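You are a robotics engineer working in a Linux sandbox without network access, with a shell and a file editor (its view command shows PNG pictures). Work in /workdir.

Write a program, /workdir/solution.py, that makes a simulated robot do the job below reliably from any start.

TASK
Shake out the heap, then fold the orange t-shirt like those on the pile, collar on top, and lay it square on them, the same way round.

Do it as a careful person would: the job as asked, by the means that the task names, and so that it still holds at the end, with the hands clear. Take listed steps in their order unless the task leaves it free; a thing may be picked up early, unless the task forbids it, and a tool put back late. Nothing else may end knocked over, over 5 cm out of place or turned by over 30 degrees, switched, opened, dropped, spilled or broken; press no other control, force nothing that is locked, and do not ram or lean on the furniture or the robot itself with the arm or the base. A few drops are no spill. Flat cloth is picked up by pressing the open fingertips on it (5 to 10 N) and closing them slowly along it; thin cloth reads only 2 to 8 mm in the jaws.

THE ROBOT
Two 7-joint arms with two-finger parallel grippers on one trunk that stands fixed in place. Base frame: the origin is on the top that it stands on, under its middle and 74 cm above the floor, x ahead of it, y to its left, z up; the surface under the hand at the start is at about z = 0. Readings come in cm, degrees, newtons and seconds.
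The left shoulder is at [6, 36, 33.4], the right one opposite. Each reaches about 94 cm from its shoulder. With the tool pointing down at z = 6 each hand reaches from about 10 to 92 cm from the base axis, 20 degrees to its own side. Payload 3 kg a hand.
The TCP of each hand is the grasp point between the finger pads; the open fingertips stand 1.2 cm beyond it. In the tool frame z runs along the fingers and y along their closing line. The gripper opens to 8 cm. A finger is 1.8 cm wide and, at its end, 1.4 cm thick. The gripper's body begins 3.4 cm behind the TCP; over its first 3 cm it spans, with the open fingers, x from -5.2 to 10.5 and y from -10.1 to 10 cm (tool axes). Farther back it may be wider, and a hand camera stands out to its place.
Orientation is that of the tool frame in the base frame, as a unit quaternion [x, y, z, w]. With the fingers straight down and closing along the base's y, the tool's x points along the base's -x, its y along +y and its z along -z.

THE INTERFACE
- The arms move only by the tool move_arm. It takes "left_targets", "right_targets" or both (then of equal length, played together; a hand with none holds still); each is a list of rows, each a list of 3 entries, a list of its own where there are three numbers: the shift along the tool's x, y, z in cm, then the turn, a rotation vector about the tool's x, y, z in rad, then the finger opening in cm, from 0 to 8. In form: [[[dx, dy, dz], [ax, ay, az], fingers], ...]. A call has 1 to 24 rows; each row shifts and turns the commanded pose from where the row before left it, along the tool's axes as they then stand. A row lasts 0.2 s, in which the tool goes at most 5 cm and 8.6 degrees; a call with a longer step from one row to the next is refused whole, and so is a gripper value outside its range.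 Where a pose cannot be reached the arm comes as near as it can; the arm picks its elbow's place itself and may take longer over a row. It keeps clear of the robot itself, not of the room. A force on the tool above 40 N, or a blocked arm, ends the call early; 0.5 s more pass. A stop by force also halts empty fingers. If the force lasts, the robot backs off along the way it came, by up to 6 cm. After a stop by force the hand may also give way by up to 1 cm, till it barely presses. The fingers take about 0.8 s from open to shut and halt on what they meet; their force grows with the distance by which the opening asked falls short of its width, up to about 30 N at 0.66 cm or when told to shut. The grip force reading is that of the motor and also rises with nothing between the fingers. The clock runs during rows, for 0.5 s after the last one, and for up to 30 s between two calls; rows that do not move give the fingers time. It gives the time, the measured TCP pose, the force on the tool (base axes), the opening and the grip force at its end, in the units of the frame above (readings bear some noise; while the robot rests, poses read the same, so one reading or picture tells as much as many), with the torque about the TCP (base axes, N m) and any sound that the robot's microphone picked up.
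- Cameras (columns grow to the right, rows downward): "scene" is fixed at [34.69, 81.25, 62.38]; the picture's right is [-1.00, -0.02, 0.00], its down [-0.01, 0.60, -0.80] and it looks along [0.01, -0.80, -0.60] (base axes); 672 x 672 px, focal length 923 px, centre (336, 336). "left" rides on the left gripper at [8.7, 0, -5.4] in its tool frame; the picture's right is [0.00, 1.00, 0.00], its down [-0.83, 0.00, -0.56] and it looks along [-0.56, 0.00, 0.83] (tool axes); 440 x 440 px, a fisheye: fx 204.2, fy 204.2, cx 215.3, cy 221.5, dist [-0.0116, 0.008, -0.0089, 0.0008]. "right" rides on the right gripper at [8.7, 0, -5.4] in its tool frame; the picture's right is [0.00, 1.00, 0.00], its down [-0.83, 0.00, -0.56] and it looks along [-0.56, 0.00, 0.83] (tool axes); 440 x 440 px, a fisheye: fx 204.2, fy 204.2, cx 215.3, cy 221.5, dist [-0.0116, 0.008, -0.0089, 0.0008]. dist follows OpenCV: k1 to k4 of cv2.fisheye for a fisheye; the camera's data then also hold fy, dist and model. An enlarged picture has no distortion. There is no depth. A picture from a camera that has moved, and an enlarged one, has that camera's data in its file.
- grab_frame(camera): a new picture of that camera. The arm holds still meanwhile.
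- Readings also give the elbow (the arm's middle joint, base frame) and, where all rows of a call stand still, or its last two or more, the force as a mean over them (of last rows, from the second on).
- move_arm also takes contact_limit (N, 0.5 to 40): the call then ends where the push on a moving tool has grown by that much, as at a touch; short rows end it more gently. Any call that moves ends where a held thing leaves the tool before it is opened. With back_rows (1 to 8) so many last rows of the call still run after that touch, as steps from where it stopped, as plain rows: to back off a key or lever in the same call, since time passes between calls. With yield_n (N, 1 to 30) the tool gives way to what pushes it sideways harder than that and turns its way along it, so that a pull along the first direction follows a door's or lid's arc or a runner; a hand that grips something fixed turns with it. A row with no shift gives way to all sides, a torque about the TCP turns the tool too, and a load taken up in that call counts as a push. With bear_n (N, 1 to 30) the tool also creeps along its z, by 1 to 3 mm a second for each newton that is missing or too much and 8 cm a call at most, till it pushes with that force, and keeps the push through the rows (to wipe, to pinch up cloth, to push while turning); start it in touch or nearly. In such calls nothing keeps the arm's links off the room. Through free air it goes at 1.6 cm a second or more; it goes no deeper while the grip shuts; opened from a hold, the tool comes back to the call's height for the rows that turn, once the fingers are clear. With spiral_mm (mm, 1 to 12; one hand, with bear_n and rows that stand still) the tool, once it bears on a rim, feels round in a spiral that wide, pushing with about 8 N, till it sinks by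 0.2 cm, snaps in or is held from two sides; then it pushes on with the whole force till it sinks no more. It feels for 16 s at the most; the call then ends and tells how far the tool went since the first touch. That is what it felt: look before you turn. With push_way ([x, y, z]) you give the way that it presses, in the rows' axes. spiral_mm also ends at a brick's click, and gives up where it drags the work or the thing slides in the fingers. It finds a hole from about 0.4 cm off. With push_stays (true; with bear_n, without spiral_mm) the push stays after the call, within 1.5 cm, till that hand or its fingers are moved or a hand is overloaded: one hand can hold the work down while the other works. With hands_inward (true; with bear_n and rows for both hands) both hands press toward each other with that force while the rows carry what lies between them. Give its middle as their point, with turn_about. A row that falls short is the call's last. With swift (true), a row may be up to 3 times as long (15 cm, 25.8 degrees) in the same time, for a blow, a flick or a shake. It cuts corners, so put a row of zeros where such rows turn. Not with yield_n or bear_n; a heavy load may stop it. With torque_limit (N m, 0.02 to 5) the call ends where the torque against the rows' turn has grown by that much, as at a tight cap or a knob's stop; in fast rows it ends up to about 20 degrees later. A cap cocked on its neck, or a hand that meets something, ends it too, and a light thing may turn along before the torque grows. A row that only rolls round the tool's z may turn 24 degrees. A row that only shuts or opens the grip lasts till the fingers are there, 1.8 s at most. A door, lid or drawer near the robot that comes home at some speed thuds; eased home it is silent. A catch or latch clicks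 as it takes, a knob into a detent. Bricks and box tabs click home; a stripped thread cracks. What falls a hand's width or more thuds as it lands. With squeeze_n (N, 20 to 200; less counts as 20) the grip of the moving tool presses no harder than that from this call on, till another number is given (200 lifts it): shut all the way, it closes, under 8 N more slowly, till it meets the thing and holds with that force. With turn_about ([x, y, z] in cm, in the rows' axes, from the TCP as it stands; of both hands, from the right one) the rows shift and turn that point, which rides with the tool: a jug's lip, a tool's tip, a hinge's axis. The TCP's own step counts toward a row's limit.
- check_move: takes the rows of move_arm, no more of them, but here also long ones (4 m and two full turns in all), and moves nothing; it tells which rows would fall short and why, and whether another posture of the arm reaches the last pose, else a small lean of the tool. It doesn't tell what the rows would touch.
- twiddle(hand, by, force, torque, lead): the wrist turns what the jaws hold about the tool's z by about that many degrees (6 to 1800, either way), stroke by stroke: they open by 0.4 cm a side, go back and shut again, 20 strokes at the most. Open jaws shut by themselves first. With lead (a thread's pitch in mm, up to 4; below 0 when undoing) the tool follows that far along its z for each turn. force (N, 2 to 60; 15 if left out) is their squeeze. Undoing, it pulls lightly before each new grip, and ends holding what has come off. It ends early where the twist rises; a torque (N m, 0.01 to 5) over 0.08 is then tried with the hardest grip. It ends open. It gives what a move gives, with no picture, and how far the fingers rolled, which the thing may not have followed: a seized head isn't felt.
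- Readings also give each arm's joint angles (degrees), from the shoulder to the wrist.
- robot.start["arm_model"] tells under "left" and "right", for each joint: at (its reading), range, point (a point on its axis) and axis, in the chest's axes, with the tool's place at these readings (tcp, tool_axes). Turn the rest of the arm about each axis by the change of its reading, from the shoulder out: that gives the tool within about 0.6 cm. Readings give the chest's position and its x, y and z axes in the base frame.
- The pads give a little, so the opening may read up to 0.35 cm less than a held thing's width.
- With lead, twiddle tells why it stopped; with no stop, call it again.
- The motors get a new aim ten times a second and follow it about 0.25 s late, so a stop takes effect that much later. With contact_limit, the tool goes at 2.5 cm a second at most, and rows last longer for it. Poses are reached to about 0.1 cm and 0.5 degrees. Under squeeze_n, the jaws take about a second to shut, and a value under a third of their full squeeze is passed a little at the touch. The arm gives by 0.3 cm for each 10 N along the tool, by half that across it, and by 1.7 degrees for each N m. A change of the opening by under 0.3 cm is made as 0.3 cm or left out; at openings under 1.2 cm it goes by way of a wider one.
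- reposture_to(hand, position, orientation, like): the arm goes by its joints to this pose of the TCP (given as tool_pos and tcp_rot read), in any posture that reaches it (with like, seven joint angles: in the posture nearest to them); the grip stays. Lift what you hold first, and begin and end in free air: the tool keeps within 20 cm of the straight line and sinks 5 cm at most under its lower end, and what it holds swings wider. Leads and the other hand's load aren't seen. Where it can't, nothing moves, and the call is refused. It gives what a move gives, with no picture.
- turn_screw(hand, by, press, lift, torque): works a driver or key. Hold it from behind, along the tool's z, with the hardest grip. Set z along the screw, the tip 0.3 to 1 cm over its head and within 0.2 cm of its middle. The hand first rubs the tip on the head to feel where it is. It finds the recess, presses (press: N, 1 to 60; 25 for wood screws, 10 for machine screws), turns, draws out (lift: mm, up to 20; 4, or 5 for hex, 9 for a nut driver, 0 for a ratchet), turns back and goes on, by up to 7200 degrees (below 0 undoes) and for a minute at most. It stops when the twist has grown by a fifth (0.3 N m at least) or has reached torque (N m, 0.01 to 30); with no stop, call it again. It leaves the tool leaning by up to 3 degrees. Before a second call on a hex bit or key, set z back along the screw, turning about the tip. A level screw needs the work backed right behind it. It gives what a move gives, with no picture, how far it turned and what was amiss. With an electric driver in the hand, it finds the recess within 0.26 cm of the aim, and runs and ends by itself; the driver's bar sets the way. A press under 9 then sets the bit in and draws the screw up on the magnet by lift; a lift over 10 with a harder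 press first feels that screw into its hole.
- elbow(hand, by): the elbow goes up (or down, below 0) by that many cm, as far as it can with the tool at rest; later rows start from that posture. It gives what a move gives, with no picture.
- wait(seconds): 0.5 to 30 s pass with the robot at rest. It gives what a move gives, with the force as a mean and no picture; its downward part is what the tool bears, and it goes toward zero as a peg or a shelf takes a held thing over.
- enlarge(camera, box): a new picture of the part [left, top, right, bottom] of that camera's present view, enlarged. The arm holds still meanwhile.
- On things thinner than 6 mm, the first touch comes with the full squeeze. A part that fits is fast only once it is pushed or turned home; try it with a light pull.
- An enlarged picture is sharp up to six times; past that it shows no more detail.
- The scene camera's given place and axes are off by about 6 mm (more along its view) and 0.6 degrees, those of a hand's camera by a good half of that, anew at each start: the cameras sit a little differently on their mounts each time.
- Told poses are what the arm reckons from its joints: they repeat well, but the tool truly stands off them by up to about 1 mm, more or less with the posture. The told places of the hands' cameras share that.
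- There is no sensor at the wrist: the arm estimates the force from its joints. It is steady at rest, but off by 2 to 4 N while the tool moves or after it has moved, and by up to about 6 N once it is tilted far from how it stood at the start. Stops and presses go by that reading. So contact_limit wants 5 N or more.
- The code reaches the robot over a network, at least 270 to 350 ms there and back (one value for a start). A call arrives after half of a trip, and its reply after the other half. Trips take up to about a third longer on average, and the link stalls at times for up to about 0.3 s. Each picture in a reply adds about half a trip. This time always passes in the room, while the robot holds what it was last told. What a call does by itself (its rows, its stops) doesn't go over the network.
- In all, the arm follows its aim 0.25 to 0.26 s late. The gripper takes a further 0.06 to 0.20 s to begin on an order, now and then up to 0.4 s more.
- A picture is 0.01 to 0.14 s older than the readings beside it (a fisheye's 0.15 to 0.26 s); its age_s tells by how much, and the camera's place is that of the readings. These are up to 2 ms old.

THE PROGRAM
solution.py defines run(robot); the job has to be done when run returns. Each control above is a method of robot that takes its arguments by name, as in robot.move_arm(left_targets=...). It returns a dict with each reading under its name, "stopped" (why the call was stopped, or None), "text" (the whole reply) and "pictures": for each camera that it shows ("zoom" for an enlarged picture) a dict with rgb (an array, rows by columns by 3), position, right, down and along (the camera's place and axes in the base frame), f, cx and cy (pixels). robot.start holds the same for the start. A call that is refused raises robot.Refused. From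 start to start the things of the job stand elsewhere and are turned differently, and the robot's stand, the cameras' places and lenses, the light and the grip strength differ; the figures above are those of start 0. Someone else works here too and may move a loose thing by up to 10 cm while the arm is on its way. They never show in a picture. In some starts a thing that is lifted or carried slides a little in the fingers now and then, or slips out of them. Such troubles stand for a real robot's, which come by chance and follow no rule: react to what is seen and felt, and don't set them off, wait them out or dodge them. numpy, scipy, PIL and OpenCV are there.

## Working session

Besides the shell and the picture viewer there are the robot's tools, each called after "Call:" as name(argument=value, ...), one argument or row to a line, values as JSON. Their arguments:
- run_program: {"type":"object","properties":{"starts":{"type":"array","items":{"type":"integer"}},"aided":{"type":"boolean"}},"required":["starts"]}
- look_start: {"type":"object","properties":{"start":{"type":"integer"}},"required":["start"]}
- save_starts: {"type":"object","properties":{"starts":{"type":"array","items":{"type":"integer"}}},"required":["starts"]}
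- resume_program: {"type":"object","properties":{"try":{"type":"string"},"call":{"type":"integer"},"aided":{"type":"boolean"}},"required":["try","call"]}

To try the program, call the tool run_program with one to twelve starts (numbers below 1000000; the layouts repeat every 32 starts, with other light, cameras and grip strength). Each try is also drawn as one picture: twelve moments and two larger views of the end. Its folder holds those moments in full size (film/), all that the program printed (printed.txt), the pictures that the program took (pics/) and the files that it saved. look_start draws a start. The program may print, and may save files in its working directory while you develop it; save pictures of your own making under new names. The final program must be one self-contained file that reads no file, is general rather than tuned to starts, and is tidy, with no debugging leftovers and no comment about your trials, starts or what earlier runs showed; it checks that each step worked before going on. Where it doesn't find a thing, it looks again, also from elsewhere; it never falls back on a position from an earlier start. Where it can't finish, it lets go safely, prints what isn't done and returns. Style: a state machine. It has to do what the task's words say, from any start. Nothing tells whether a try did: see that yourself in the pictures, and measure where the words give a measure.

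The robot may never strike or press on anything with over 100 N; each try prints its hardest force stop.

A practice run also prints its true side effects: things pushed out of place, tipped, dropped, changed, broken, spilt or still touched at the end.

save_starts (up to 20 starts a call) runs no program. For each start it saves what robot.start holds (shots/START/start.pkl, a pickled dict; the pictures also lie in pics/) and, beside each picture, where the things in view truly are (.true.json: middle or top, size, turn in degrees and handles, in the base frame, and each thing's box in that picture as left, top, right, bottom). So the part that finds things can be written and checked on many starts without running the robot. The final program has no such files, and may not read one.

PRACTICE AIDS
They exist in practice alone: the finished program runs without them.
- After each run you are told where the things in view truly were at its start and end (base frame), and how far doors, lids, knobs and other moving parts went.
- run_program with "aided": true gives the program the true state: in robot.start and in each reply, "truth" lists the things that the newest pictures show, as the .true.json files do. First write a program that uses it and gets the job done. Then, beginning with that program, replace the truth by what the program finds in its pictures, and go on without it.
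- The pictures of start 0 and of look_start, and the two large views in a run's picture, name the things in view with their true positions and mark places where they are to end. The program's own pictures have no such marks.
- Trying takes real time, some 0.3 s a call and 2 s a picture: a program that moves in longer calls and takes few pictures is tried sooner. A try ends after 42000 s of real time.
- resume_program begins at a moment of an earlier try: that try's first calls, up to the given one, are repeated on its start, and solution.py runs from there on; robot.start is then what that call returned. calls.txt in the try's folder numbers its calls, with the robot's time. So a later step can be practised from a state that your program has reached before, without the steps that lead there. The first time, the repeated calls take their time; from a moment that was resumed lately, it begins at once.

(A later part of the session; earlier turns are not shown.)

View /workdir/viz/a.png

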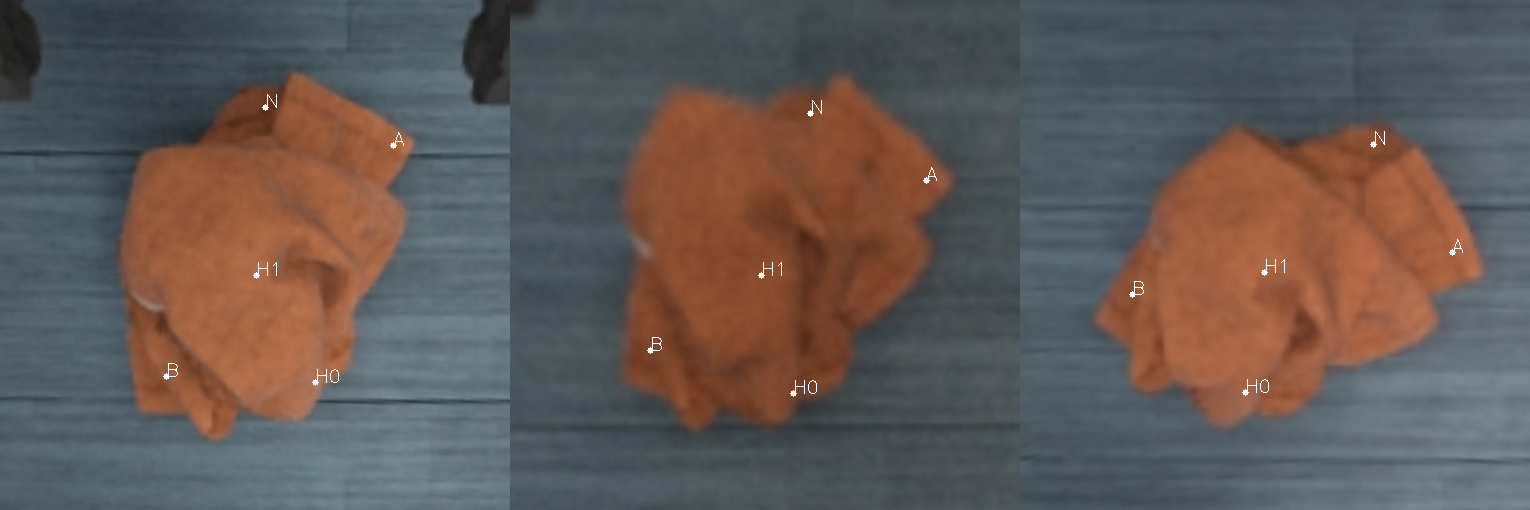

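```bash
cd /workdir; ls; ls tools runs; wc -l tools/*
```

```text
pics
runs
shots
solution.py
start0
tools
viz
runs:
002_start1
004_start0
005_start0
006_start0
007_start0
007_start16
007_start29
007_start6
008_start1
008_start10
008_start11
008_start12
008_start13
008_start2
008_start3
008_start4
008_start5
008_start7
008_start8
008_start9
009_start0
010_start0

tools:
__pycache__
dev.py
geo.py
lay.py
mont.py
show.py
tops.py
      0 tools/__pycache__
     87 tools/dev.py
     26 tools/geo.py
     10 tools/lay.py
     19 tools/mont.py
     25 tools/show.py
     13 tools/tops.py
    180 totalwc: tools/__pycache__: Is a directory
```

```bash
cd /workdir; cat tools/geo.py tools/dev.py tools/show.py tools/tops.py tools/lay.py; cat solution.py
```

```text
import numpy as np, cv2
def project(cam,P):
    P=np.asarray(P,float)-np.asarray(cam['position'])
    x=P@np.asarray(cam['right']);y=P@np.asarray(cam['down']);z=P@np.asarray(cam['along'])
    if cam.get('model')=='fisheye':
        r=np.hypot(x,y)+1e-9;th=np.arctan2(r,z);k=cam['dist'];t2=th*th
        d=th*(1+t2*(k[0]+t2*(k[1]+t2*(k[2]+t2*k[3]))))
        u=cam['cx']+cam['f']*d*x/r;v=cam['cy']+cam['fy']*d*y/r
        bad=th>1.12
    else:
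        u=cam['cx']+cam['f']*x/z;v=cam['cy']+cam['f']*y/z;bad=z<=0
    return np.where(bad,-1000,u),np.where(bad,-1000,v)
def top(cam,z=0,x0=-10,x1=90,y0=-80,y1=80,s=5):
    xs=x1-np.arange(int((x1-x0)*s))/s; ys=y1-np.arange(int((y1-y0)*s))/s
    X,Y=np.meshgrid(xs,ys,indexing='ij')
    u,v=project(cam,np.stack([X,Y,np.full_like(X,z)],-1))
    return cv2.remap(cam['rgb'],u.astype('f4'),v.astype('f4'),cv2.INTER_LINEAR)
def grid(im,x0=-10,x1=90,y0=-80,y1=80,s=5,step=10):
    im=im.copy()
    for x in range(int(np.ceil(x0/step))*step,int(x1)+1,step):
        r=int((x1-x)*s);cv2.line(im,(0,r),(12,r),(255,255,0),1);cv2.putText(im,str(x),(14,r+4),0,0.4,(255,255,0),1)
        for y in range(int(np.ceil(y0/step))*step,int(y1)+1,step):
            cv2.drawMarker(im,(int((y1-y)*s),r),(255,255,0),cv2.MARKER_CROSS,5)
    for y in range(int(np.ceil(y0/step))*step,int(y1)+1,step):
        c=int((y1-y)*s);cv2.putText(im,str(y),(c-8,12),0,0.4,(255,255,0),1)
    return im
import numpy as np, os, time, pickle, sys, cv2
from scipy.spatial.transform import Rotation as Rot
from geo import *
np.set_printoptions(precision=1,suppress=True,linewidth=200)
DOWN = np.array([[-1.,0,0],[0,1,0],[0,0,-1]])
def rz(a): return Rot.from_euler('z',a,degrees=True).as_matrix()
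def ry(a): return Rot.from_euler('y',a,degrees=True).as_matrix()
def rx(a): return Rot.from_euler('x',a,degrees=True).as_matrix()
def ori(yaw=0., pitch=0., roll=0.): return rz(yaw)@ry(pitch)@rx(roll)@DOWN
def look_ori(pos,target,yaw=None):
    d=np.array(target,float)-pos; d/=np.linalg.norm(d)
    if yaw is None: yaw=np.degrees(np.arctan2(d[1],d[0]))
    el=np.degrees(np.arccos(-d[2]))
    return ori(yaw,34.1-el)
CAM=np.array([8.7,0,-5.4])
class Bot:
    def __init__(s, robot):
        s.r=robot; s.last=robot.start; s.pics=[]; s.truth=robot.start.get('truth'); s.t0=time.time()
        if 'left_tool_pos' not in s.last: s.last=robot.wait(seconds=0.5)
        s.g={h:(8. if s.last[h+'_finger_gap']>7 else 0. if s.last[h+'_finger_gap']<2.0 else s.last[h+'_finger_gap']) for h in ('left','right')}
    def pose(s,h):
        return np.array(s.last[h+'_tool_pos']), Rot.from_quat(s.last[h+'_tcp_rot']).as_matrix()
    def info(s,tag=''):
        L=s.last
        print(f"{tag} t={L['time_s']} real={time.time()-s.t0:.0f}", *[f"{h[0]}: {np.array(L[h+'_tool_pos'])} F{np.array(L[h+'_contact_force'])} gap {L[h+'_finger_gap']}" for h in ('left','right')], L['stopped'] or '')
        for l in L['text'].split('\n'):
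            if not any(l.startswith(k) for k in ('time_s','left_','right_','chest','left joints','right joints')): print('    |',l[:220])
    def play(s, poses, **kw):
        """poses: {hand:[(p,R,g),...]}"""
        n=len(next(iter(poses.values())))
        cur={h:s.pose(h) for h in poses}
        for i in range(0,n,24):
            a={}
            for h,ps in poses.items():
                p0,R0=cur[h]; rows=[]
                for p,R,g in ps[i:i+24]:
                    rows.append([(R0.T@(p-p0)).tolist(),Rot.from_matrix(R0.T@R).as_rotvec().tolist(),float(g)]); p0,R0=p,R; s.g[h]=g
                cur[h]=(p0,R0); a[h+'_targets']=rows
            s.last=s.r.move_arm(**a,**kw)
            open('log.txt','a').write(repr({k:v for k,v in s.last.items() if k not in('text','pictures','truth')})+'\n')
            if s.last['stopped']: break
        return s.last
    def path(s, wps, v=4.5, w=8., **kw):
        """wps: list of {hand:(p,R,g)} ; None keeps"""
        hands=sorted({h for w_ in wps for h in w_ if h in ('left','right')})
        cur={h:(*s.pose(h),s.g[h]) for h in hands}; out={h:[] for h in hands}
        for wp in wps:
            nxt={}
            for h in hands:
                t=tuple(wp.get(h,(None,)))+(None,None)
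                nxt[h]=tuple(cur[h][i] if t[i] is None else (np.array(t[i],float) if i<2 else t[i]) for i in range(3))
            vv=wp.get('v',v)
            n=wp.get('n') or int(np.ceil(max([1]+[max(np.linalg.norm(nxt[h][0]-cur[h][0])/vv,np.degrees(Rot.from_matrix(cur[h][1].T@nxt[h][1]).magnitude())/w) for h in hands])))
            for h in hands:
                rv=Rot.from_matrix(cur[h][1].T@nxt[h][1]).as_rotvec()
                for i in range(1,n+1):
                    f=i/n; g=nxt[h][2] if not wp.get('ramp') else cur[h][2]+(nxt[h][2]-cur[h][2])*f
                    out[h].append((cur[h][0]+(nxt[h][0]-cur[h][0])*f,cur[h][1]@Rot.from_rotvec(rv*f).as_matrix(),g))
            cur=nxt
        return s.play(out,**kw)
    def go(s,v=4.5,kw={},**wp): return s.path([wp],v=v,**kw)
    def snap(s,c,tag=''):
        r=s.r.grab_frame(camera=c); p=r['pictures'][c]; p['tag']=tag; s.truth=p['truth']=r.get('truth'); s.pics.append(p)
        pickle.dump(s.pics,open('pics.pkl','wb')); return p
    def shirt(s):
        for t in s.truth or []:
            if t['name'].startswith('orange'): return t
    def pinch(s, hands, z=1.4, force=7, n=10, open_=None):
        """hands: {h:(xy,R)} already above"""
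        s.path([{h:([*xy,z+0.6],R) for h,(xy,R) in hands.items()}],v=2.5)
        s.info('low')
        s.path([{**{h:(None,) for h in hands},'n':4},{**{h:(None,None,0) for h in hands},'n':n,'ramp':1},{**{h:(None,) for h in hands},'n':2}],bear_n=force)
        s.info('pinched')
    def qpinch(s, hands, z=2.2, force=7, n=5, pre=[]):
        s.path(pre+[{h:([*xy,z],R) for h,(xy,R) in hands.items()}],v=4.8)
        s.path([{**{h:(None,) for h in hands},'n':2},{**{h:(None,None,0) for h in hands},'n':n,'ramp':1}],bear_n=force)
        s.info('pinched')
    def look(s,h,campos,target,tag='',yaw=None,**other):
        R=look_ori(np.array(campos,float),target,yaw)
        s.go(**{h:(np.array(campos)-R@CAM,R)},**other); s.info('look'); return s.snap(h,tag)
def zoom(b,h,box,tag):
    r=b.r.enlarge(camera=h,box=box); p=r['pictures']['zoom']; p['tag']=tag; b.truth=p['truth']=r.get('truth'); b.pics.append(p); pickle.dump(b.pics,open('pics.pkl','wb'))
def zoomat(b,h,c,r,tag):
    p,R=b.pose(h); cam=dict(position=p+R@CAM,right=R@[0,1,0],down=R@[-.83,0,-.56],along=R@[-.56,0,.83],f=204.2,fy=204.2,cx=215.3,cy=221.5,dist=[-0.0116,0.008,-0.0089,0.0008],model='fisheye')
    u,v=project(cam,np.array([[c[0]+a*r,c[1]+d*r,0] for a,d in((1,0),(-1,0),(0,1),(0,-1))]))
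    m=max(np.ptp(u),np.ptp(v))/2; uc=(u.max()+u.min())/2; vc=(v.max()+v.min())/2
    zoom(b,h,[int(max(0,uc-m)),int(max(0,vc-m)),int(min(440,uc+m)),int(min(440,vc+m))],tag)
import sys,pickle,glob,numpy as np,cv2
sys.path.insert(0,'/workdir/tools')
from geo import *
# show.py runprefix[,runprefix..] [idx...]
runs=[sorted(glob.glob('/workdir/runs/*/pics.pkl'))[-1]] if len(sys.argv)<2 or sys.argv[1]=='-' else [f for r in sys.argv[1].split(',') for f in sorted(glob.glob(f'/workdir/runs/{r}*/pics.pkl'))]
ims=[]
for run in runs:
  P=pickle.load(open(run,'rb'))
  idx=[int(a) for a in sys.argv[2:]] or range(len(P))
  for i in idx:
    if i>=len(P): continue
    p=P[i];tag=p.get('tag','')
    if tag.startswith('top'):
        k=dict(x0=0,x1=70,y0=-28,y1=42,s=440/70)
        im=grid(top(p,z=0.5,**k),**k)
        for t in p.get('truth') or []:
            if t['name'].startswith('orange'):
                for n,c in zip(('H0','H1','A','B','N'),t['own_corners']+[t['neck']]):
                    q=(int((k['y1']-c[1])*k['s']),int((k['x1']-c[0])*k['s']));cv2.circle(im,q,2,(255,255,255),-1);cv2.putText(im,n,q,0,0.4,(255,255,255),1)
    else: im=p['rgb']
    im=cv2.resize(im,(440,440),interpolation=cv2.INTER_AREA).copy();cv2.putText(im,f'{run.split("/")[-2]} {i} {tag}',(35,432),0,0.5,(255,255,0),1);ims.append(im)
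c=3 if len(ims) in (3,5,6,9) else 4
c=min(c,len(ims))
while len(ims)%c: ims.append(ims[0]*0)
cv2.imwrite('/workdir/viz/a.png',np.vstack([np.hstack(ims[i:i+c]) for i in range(0,len(ims),c)])[...,::-1]);print(runs)
import sys,pickle,glob;sys.path.insert(0,'/workdir/tools')
from geo import *
# tops.py run x0 x1 y0 y1 z idx...
P=pickle.load(open(glob.glob(f'/workdir/runs/{sys.argv[1]}*/pics.pkl')[0],'rb'))
x0,x1,y0,y1,z=map(float,sys.argv[2:7]);k=dict(x0=x0,x1=x1,y0=y0,y1=y1,s=500/(y1-y0))
ims=[]
for i in map(int,sys.argv[7:]):
    im=grid(top(P[i],z=z,**k),**k,step=5)
    if not P[i]['tag'].startswith('top'): im=cv2.resize(P[i]['rgb'],im.shape[1::-1])
    ims.append(im)
c=min(3,len(ims))
while len(ims)%c: ims.append(ims[0]*0)
cv2.imwrite('/workdir/viz/a.png',np.vstack([np.hstack(ims[i:i+c]) for i in range(0,len(ims),c)])[...,::-1])
import sys;sys.path.insert(0,'tools')
from geo import *
import pickle,glob
ims=[]
for f in sorted(glob.glob('runs/008_*/pics.pkl'),key=lambda s:int(s.split('start')[1].split('/')[0])):
    P=pickle.load(open(f,'rb'))
    k=dict(x0=-5,x1=80,y0=-70,y1=70,s=3.6)
    a=top(P[0],**k);b=top(P[1],**k);im=a.copy();im[:,im.shape[1]//2:]=b[:,im.shape[1]//2:]
    im=grid(im,**k,step=20);cv2.putText(im,f.split('/')[1],(200,290),0,0.6,(255,255,255),2);ims.append(im)
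cv2.imwrite('viz/a.png',np.vstack([np.hstack(ims[i:i+3]) for i in range(0,12,3)])[...,::-1])
import sys; sys.path.insert(0,'/workdir/tools')
from dev import *
def arc(H,zend,g,n=7,hf=0.75):
    wps=[]
    for i in range(1,n+1):
        a=np.pi*i/n; w={}
        for h,(p,q,R) in H.items():
            p=np.array(p,float);q=np.array(q,float); r=np.linalg.norm(q-p)/2
            w[h]=([*(p+(q-p)*(1-np.cos(a))/2),1.6+(zend-1.6)*i/n+hf*r*np.sin(a)],R)
        wps.append(w)
    wps.append({**{h:(None,None,g) for h in H},'n':3})
    wps.append({h:([*q,12],) for h,(p,q,R) in H.items()})
    return wps
def view(b,tag,c=(40,4),r=25):
    b.go(left=([38,5,38],ori(0,15),8),right=([36,-26,25],ori(0,10))); zoomat(b,'left',c,r,tag); print(b.shirt())
def run(robot):
    b=Bot(robot)
    # left side, closing across the edge
    H={'right':((29,22.4),(29,4.6),ori(0)),'left':((56.5,19.3),(56.5,7.7),ori(0))}
    b.qpinch({h:(p,R) for h,(p,q,R) in H.items()},pre=[{'left':([54,20,25],ori(0),4),'right':([29,-5,20],ori(0),4)},{h:([*p,8],R,3.5) for h,(p,q,R) in H.items()}])
    b.path(arc(H,2.3,3)+[{'right':([30,-18,20],)}],v=4.5); b.info('fold1'); view(b,'top f1')
    # right side, sleeve closing along the edge
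    H={'left':((32,-16.5),(32,6.3),ori(0)),'right':((56.5,-10.3),(56.5,0.1),ori(0))}
    b.qpinch({h:(p,R) for h,(p,q,R) in H.items()},pre=[{'right':([56,-16,20],ori(0),4),'left':([31,0,25],ori(0),4)},{h:([*p,8],R,3.5) for h,(p,q,R) in H.items()}])
    b.path(arc(H,2.6,3)+[{'left':([32,10,20],),'right':([52,-22,20],)}],v=4.5); b.info('fold2'); view(b,'top f2')
    H={'left':((57.3,4.4),(27,4.2),ori(0))}
    b.qpinch({h:(p,R) for h,(p,q,R) in H.items()},z=3,pre=[{h:([*p,8],R,7.5) for h,(p,q,R) in H.items()}],n=7)
    b.path(arc(H,3.0,7.5,n=11),v=4.5); b.info('fold3'); view(b,'top f3',(32,4),18)
    p=(41,4.2);R=ori(-90)
    b.qpinch({'left':(p,R)},z=3.5,pre=[{'left':([*p,10],R,5)}],n=7)
    b.path([{'left':([36,4.2,14],)},{'left':([36,4.2,28],)},{'left':([50,4.2,27],)}],v=4); b.info('up'); b.snap('scene')
    b.path([{'left':([49,4.2,22],)},{'left':([40,4.2,10],)},{'left':([28,4.2,2.5],)},{'left':(None,None,3),'n':3},{'left':([26,4.2,10],)}],v=4); b.info('laid')
    view(b,'top flip',(39,4),18); b.snap('scene')
```

```bash
cd /workdir; python3 tools/show.py 007_start0,009,010; cp viz/a.png viz/b.png; cat start0/pics/*.true.json 2>/dev/null | head -50; ls shots/0 shots/0/pics; cat shots/0/pics/*right*.true.json | head -120
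```

```text
['/workdir/runs/007_start0/pics.pkl', '/workdir/runs/009_start0/pics.pkl', '/workdir/runs/010_start0/pics.pkl']
shots/0:
pics
start.pkl

shots/0/pics:
000_left.json
000_left.png
000_left.true.json
000_right.json
000_right.png
000_right.true.json
000_scene.json
000_scene.png
000_scene.true.json
{"time_s": 0.0, "things": [{"name": "orange t-shirt", "centre": [42.1, 31.9, 3.2], "corners": [[49.5, 21.8, 1.2], [53.2, 32.6, 0.6], [32.5, 39.1, 0.7], [32.0, 29.3, 1.1]], "top_z": 10.6, "own_corners": [[34.2, 28.2, 0.2], [40.9, 31.9, 0.1], [49.0, 23.3, 0.1], [34.6, 37.5, 0.1]], "lies_open": 0.21, "neck": [51.4, 31.3, 0.2], "box": [271, 30, 410, 177]}]}
```

View /workdir/viz/b.png

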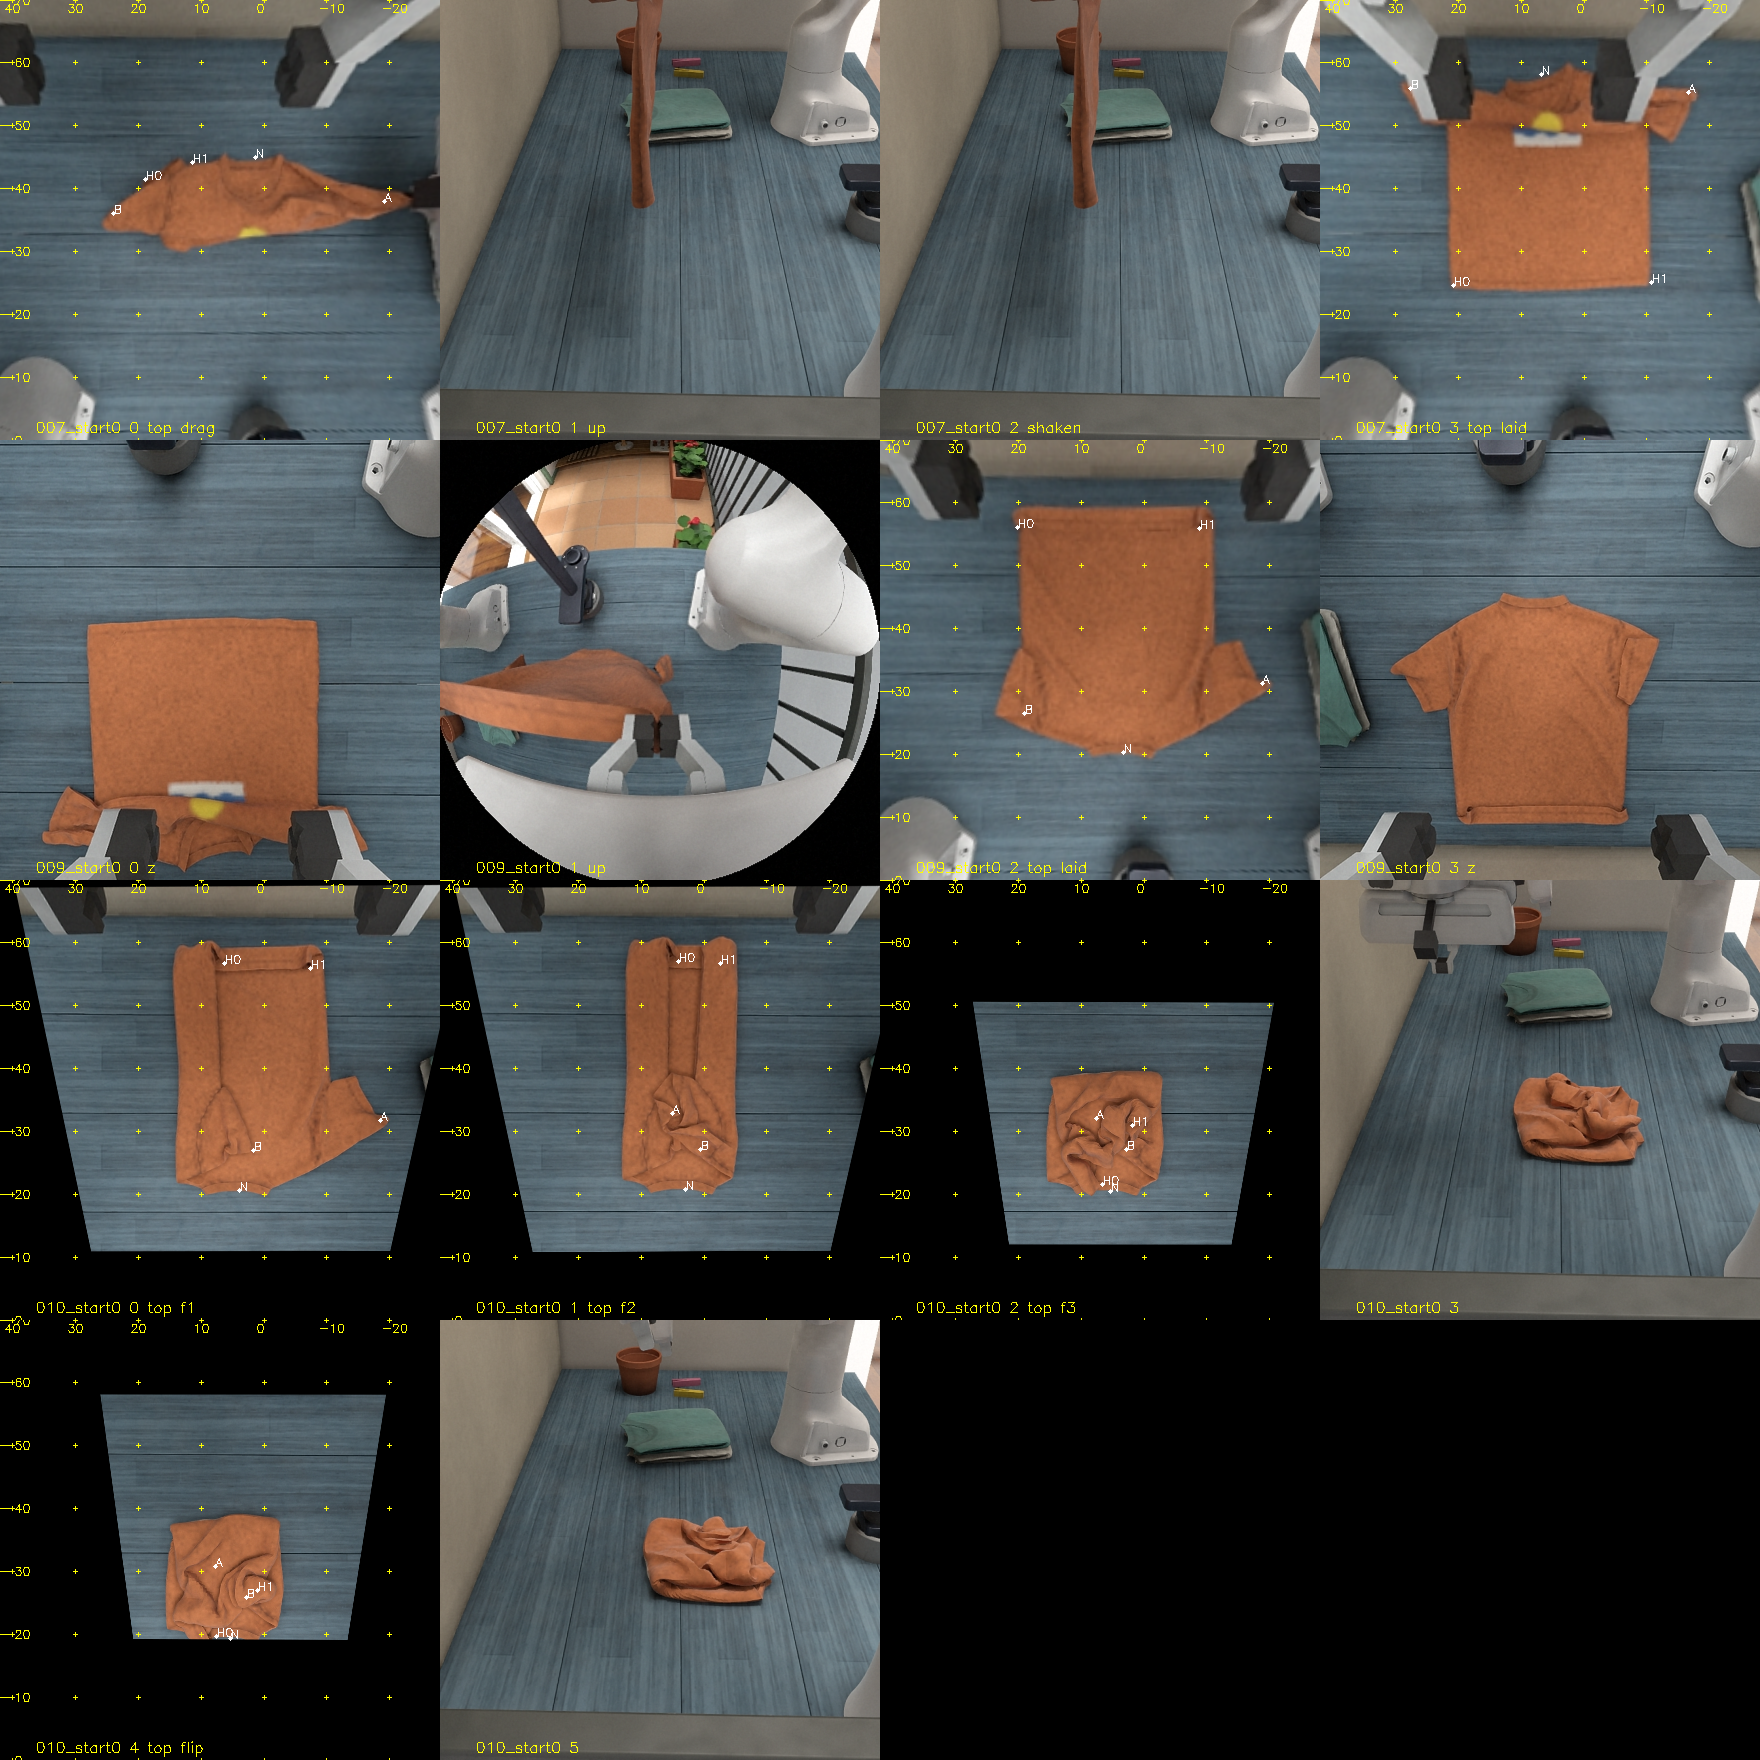

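View /workdir/start0/pics/000_scene.png

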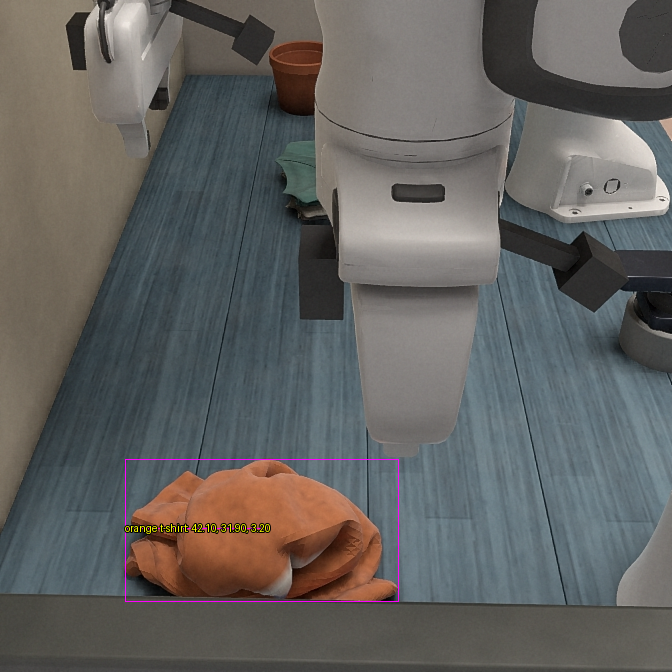

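```bash
cd /workdir; cat > tools/layouts.py <<'EOF'
import json,glob,numpy as np
WALL={**{i:75 for i in range(32)},11:50,29:50,9:55,18:55,30:55,10:60,**{i:65 for i in (0,1,2,5,7,13,17,19,20,21,25,26)},4:70,8:70,16:70}
def things(s):
    T={}
    for f in glob.glob(f'/workdir/shots/{s}/pics/*.true.json'):
        for t in json.load(open(f))['things']: T[t['name']]=t
    return T
if __name__=='__main__':
    for s in range(32):
        T=things(s)
        if s==0: print(T)
        p=[t for n,t in T.items() if 'pile' in n or 'folded' in n]
        h=[t for n,t in T.items() if n.startswith('orange')]
        pot=[t for n,t in T.items() if 'pot' in n]
        if not p: print(s,'no pile',list(T));continue
        p=p[0];c=np.array(p.get('centre',p.get('top'))[:2]);a=np.radians(p.get('yaw',p.get('yaw_deg',p.get('turn',0)))+90);u=np.array([np.cos(a),np.sin(a)]);v=np.array([-u[1],u[0]])
        d=lambda q,sy:np.hypot(q[0]-6,q[1]-sy)
        cs={'FL':c+10*u+8*v,'FR':c+10*u-8*v,'NL':c-10.5*u+8*v,'NR':c-10.5*u-8*v}
        print(s,'wall',WALL[s],'pile',c,'%.0f'%np.degrees(a),'| L:',*['%s %.0f'%(k,d(q,36)) for k,q in cs.items()],'| R:',*['%s %.0f'%(k,d(q,-36)) for k,q in cs.items()],'| heap',h[0]['centre'][:2] if h else None,'pot',pot[0].get('centre',pot[0].get('top'))[:2] if pot else None)
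EOF
python3 tools/layouts.py
```

```text
{'orange t-shirt': {'name': 'orange t-shirt', 'centre': [42.1, 31.9, 3.2], 'corners': [[49.5, 21.8, 1.2], [53.2, 32.6, 0.6], [32.5, 39.1, 0.7], [32.0, 29.3, 1.1]], 'top_z': 10.6, 'own_corners': [[34.2, 28.2, 0.2], [40.9, 31.9, 0.1], [49.0, 23.3, 0.1], [34.6, 37.5, 0.1]], 'lies_open': 0.21, 'neck': [51.4, 31.3, 0.2], 'box': [124, 141, 207, 249]}}
0 no pile ['orange t-shirt']
1 no pile ['orange t-shirt']
2 no pile ['orange t-shirt']
3 no pile ['orange t-shirt']
4 no pile ['orange t-shirt']
5 no pile ['orange t-shirt']
6 no pile ['orange t-shirt']
7 no pile ['orange t-shirt']
8 no pile ['orange t-shirt']
9 no pile ['orange t-shirt']
10 no pile ['orange t-shirt']
11 no pile ['orange t-shirt']
12 no pile ['orange t-shirt']
13 no pile ['orange t-shirt']
14 no pile ['orange t-shirt']
15 no pile ['orange t-shirt']
16 wall 70 pile [ 49.1 -26.2] -15 | L: FL 79 FR 88 NL 62 NR 74 | R: FL 57 FR 51 NL 40 NR 31 | heap [40.4, 46.8] pot None
17 no pile ['orange t-shirt']
18 no pile ['orange t-shirt']
19 no pile ['orange t-shirt']
20 no pile ['orange t-shirt']
21 no pile ['orange t-shirt']
22 no pile ['orange t-shirt']
23 no pile ['orange t-shirt']
24 no pile ['orange t-shirt']
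25 no pile ['orange t-shirt']
26 no pile ['orange t-shirt']
27 no pile ['orange t-shirt']
28 no pile ['orange t-shirt']
29 no pile ['orange t-shirt']
30 wall 55 pile [ 30.2 -25.6] -23 | L: FL 69 FR 79 NL 53 NR 66 | R: FL 39 FR 30 NL 28 NR 13 | heap [35.7, 43.6] pot None
31 no pile ['orange t-shirt']
```

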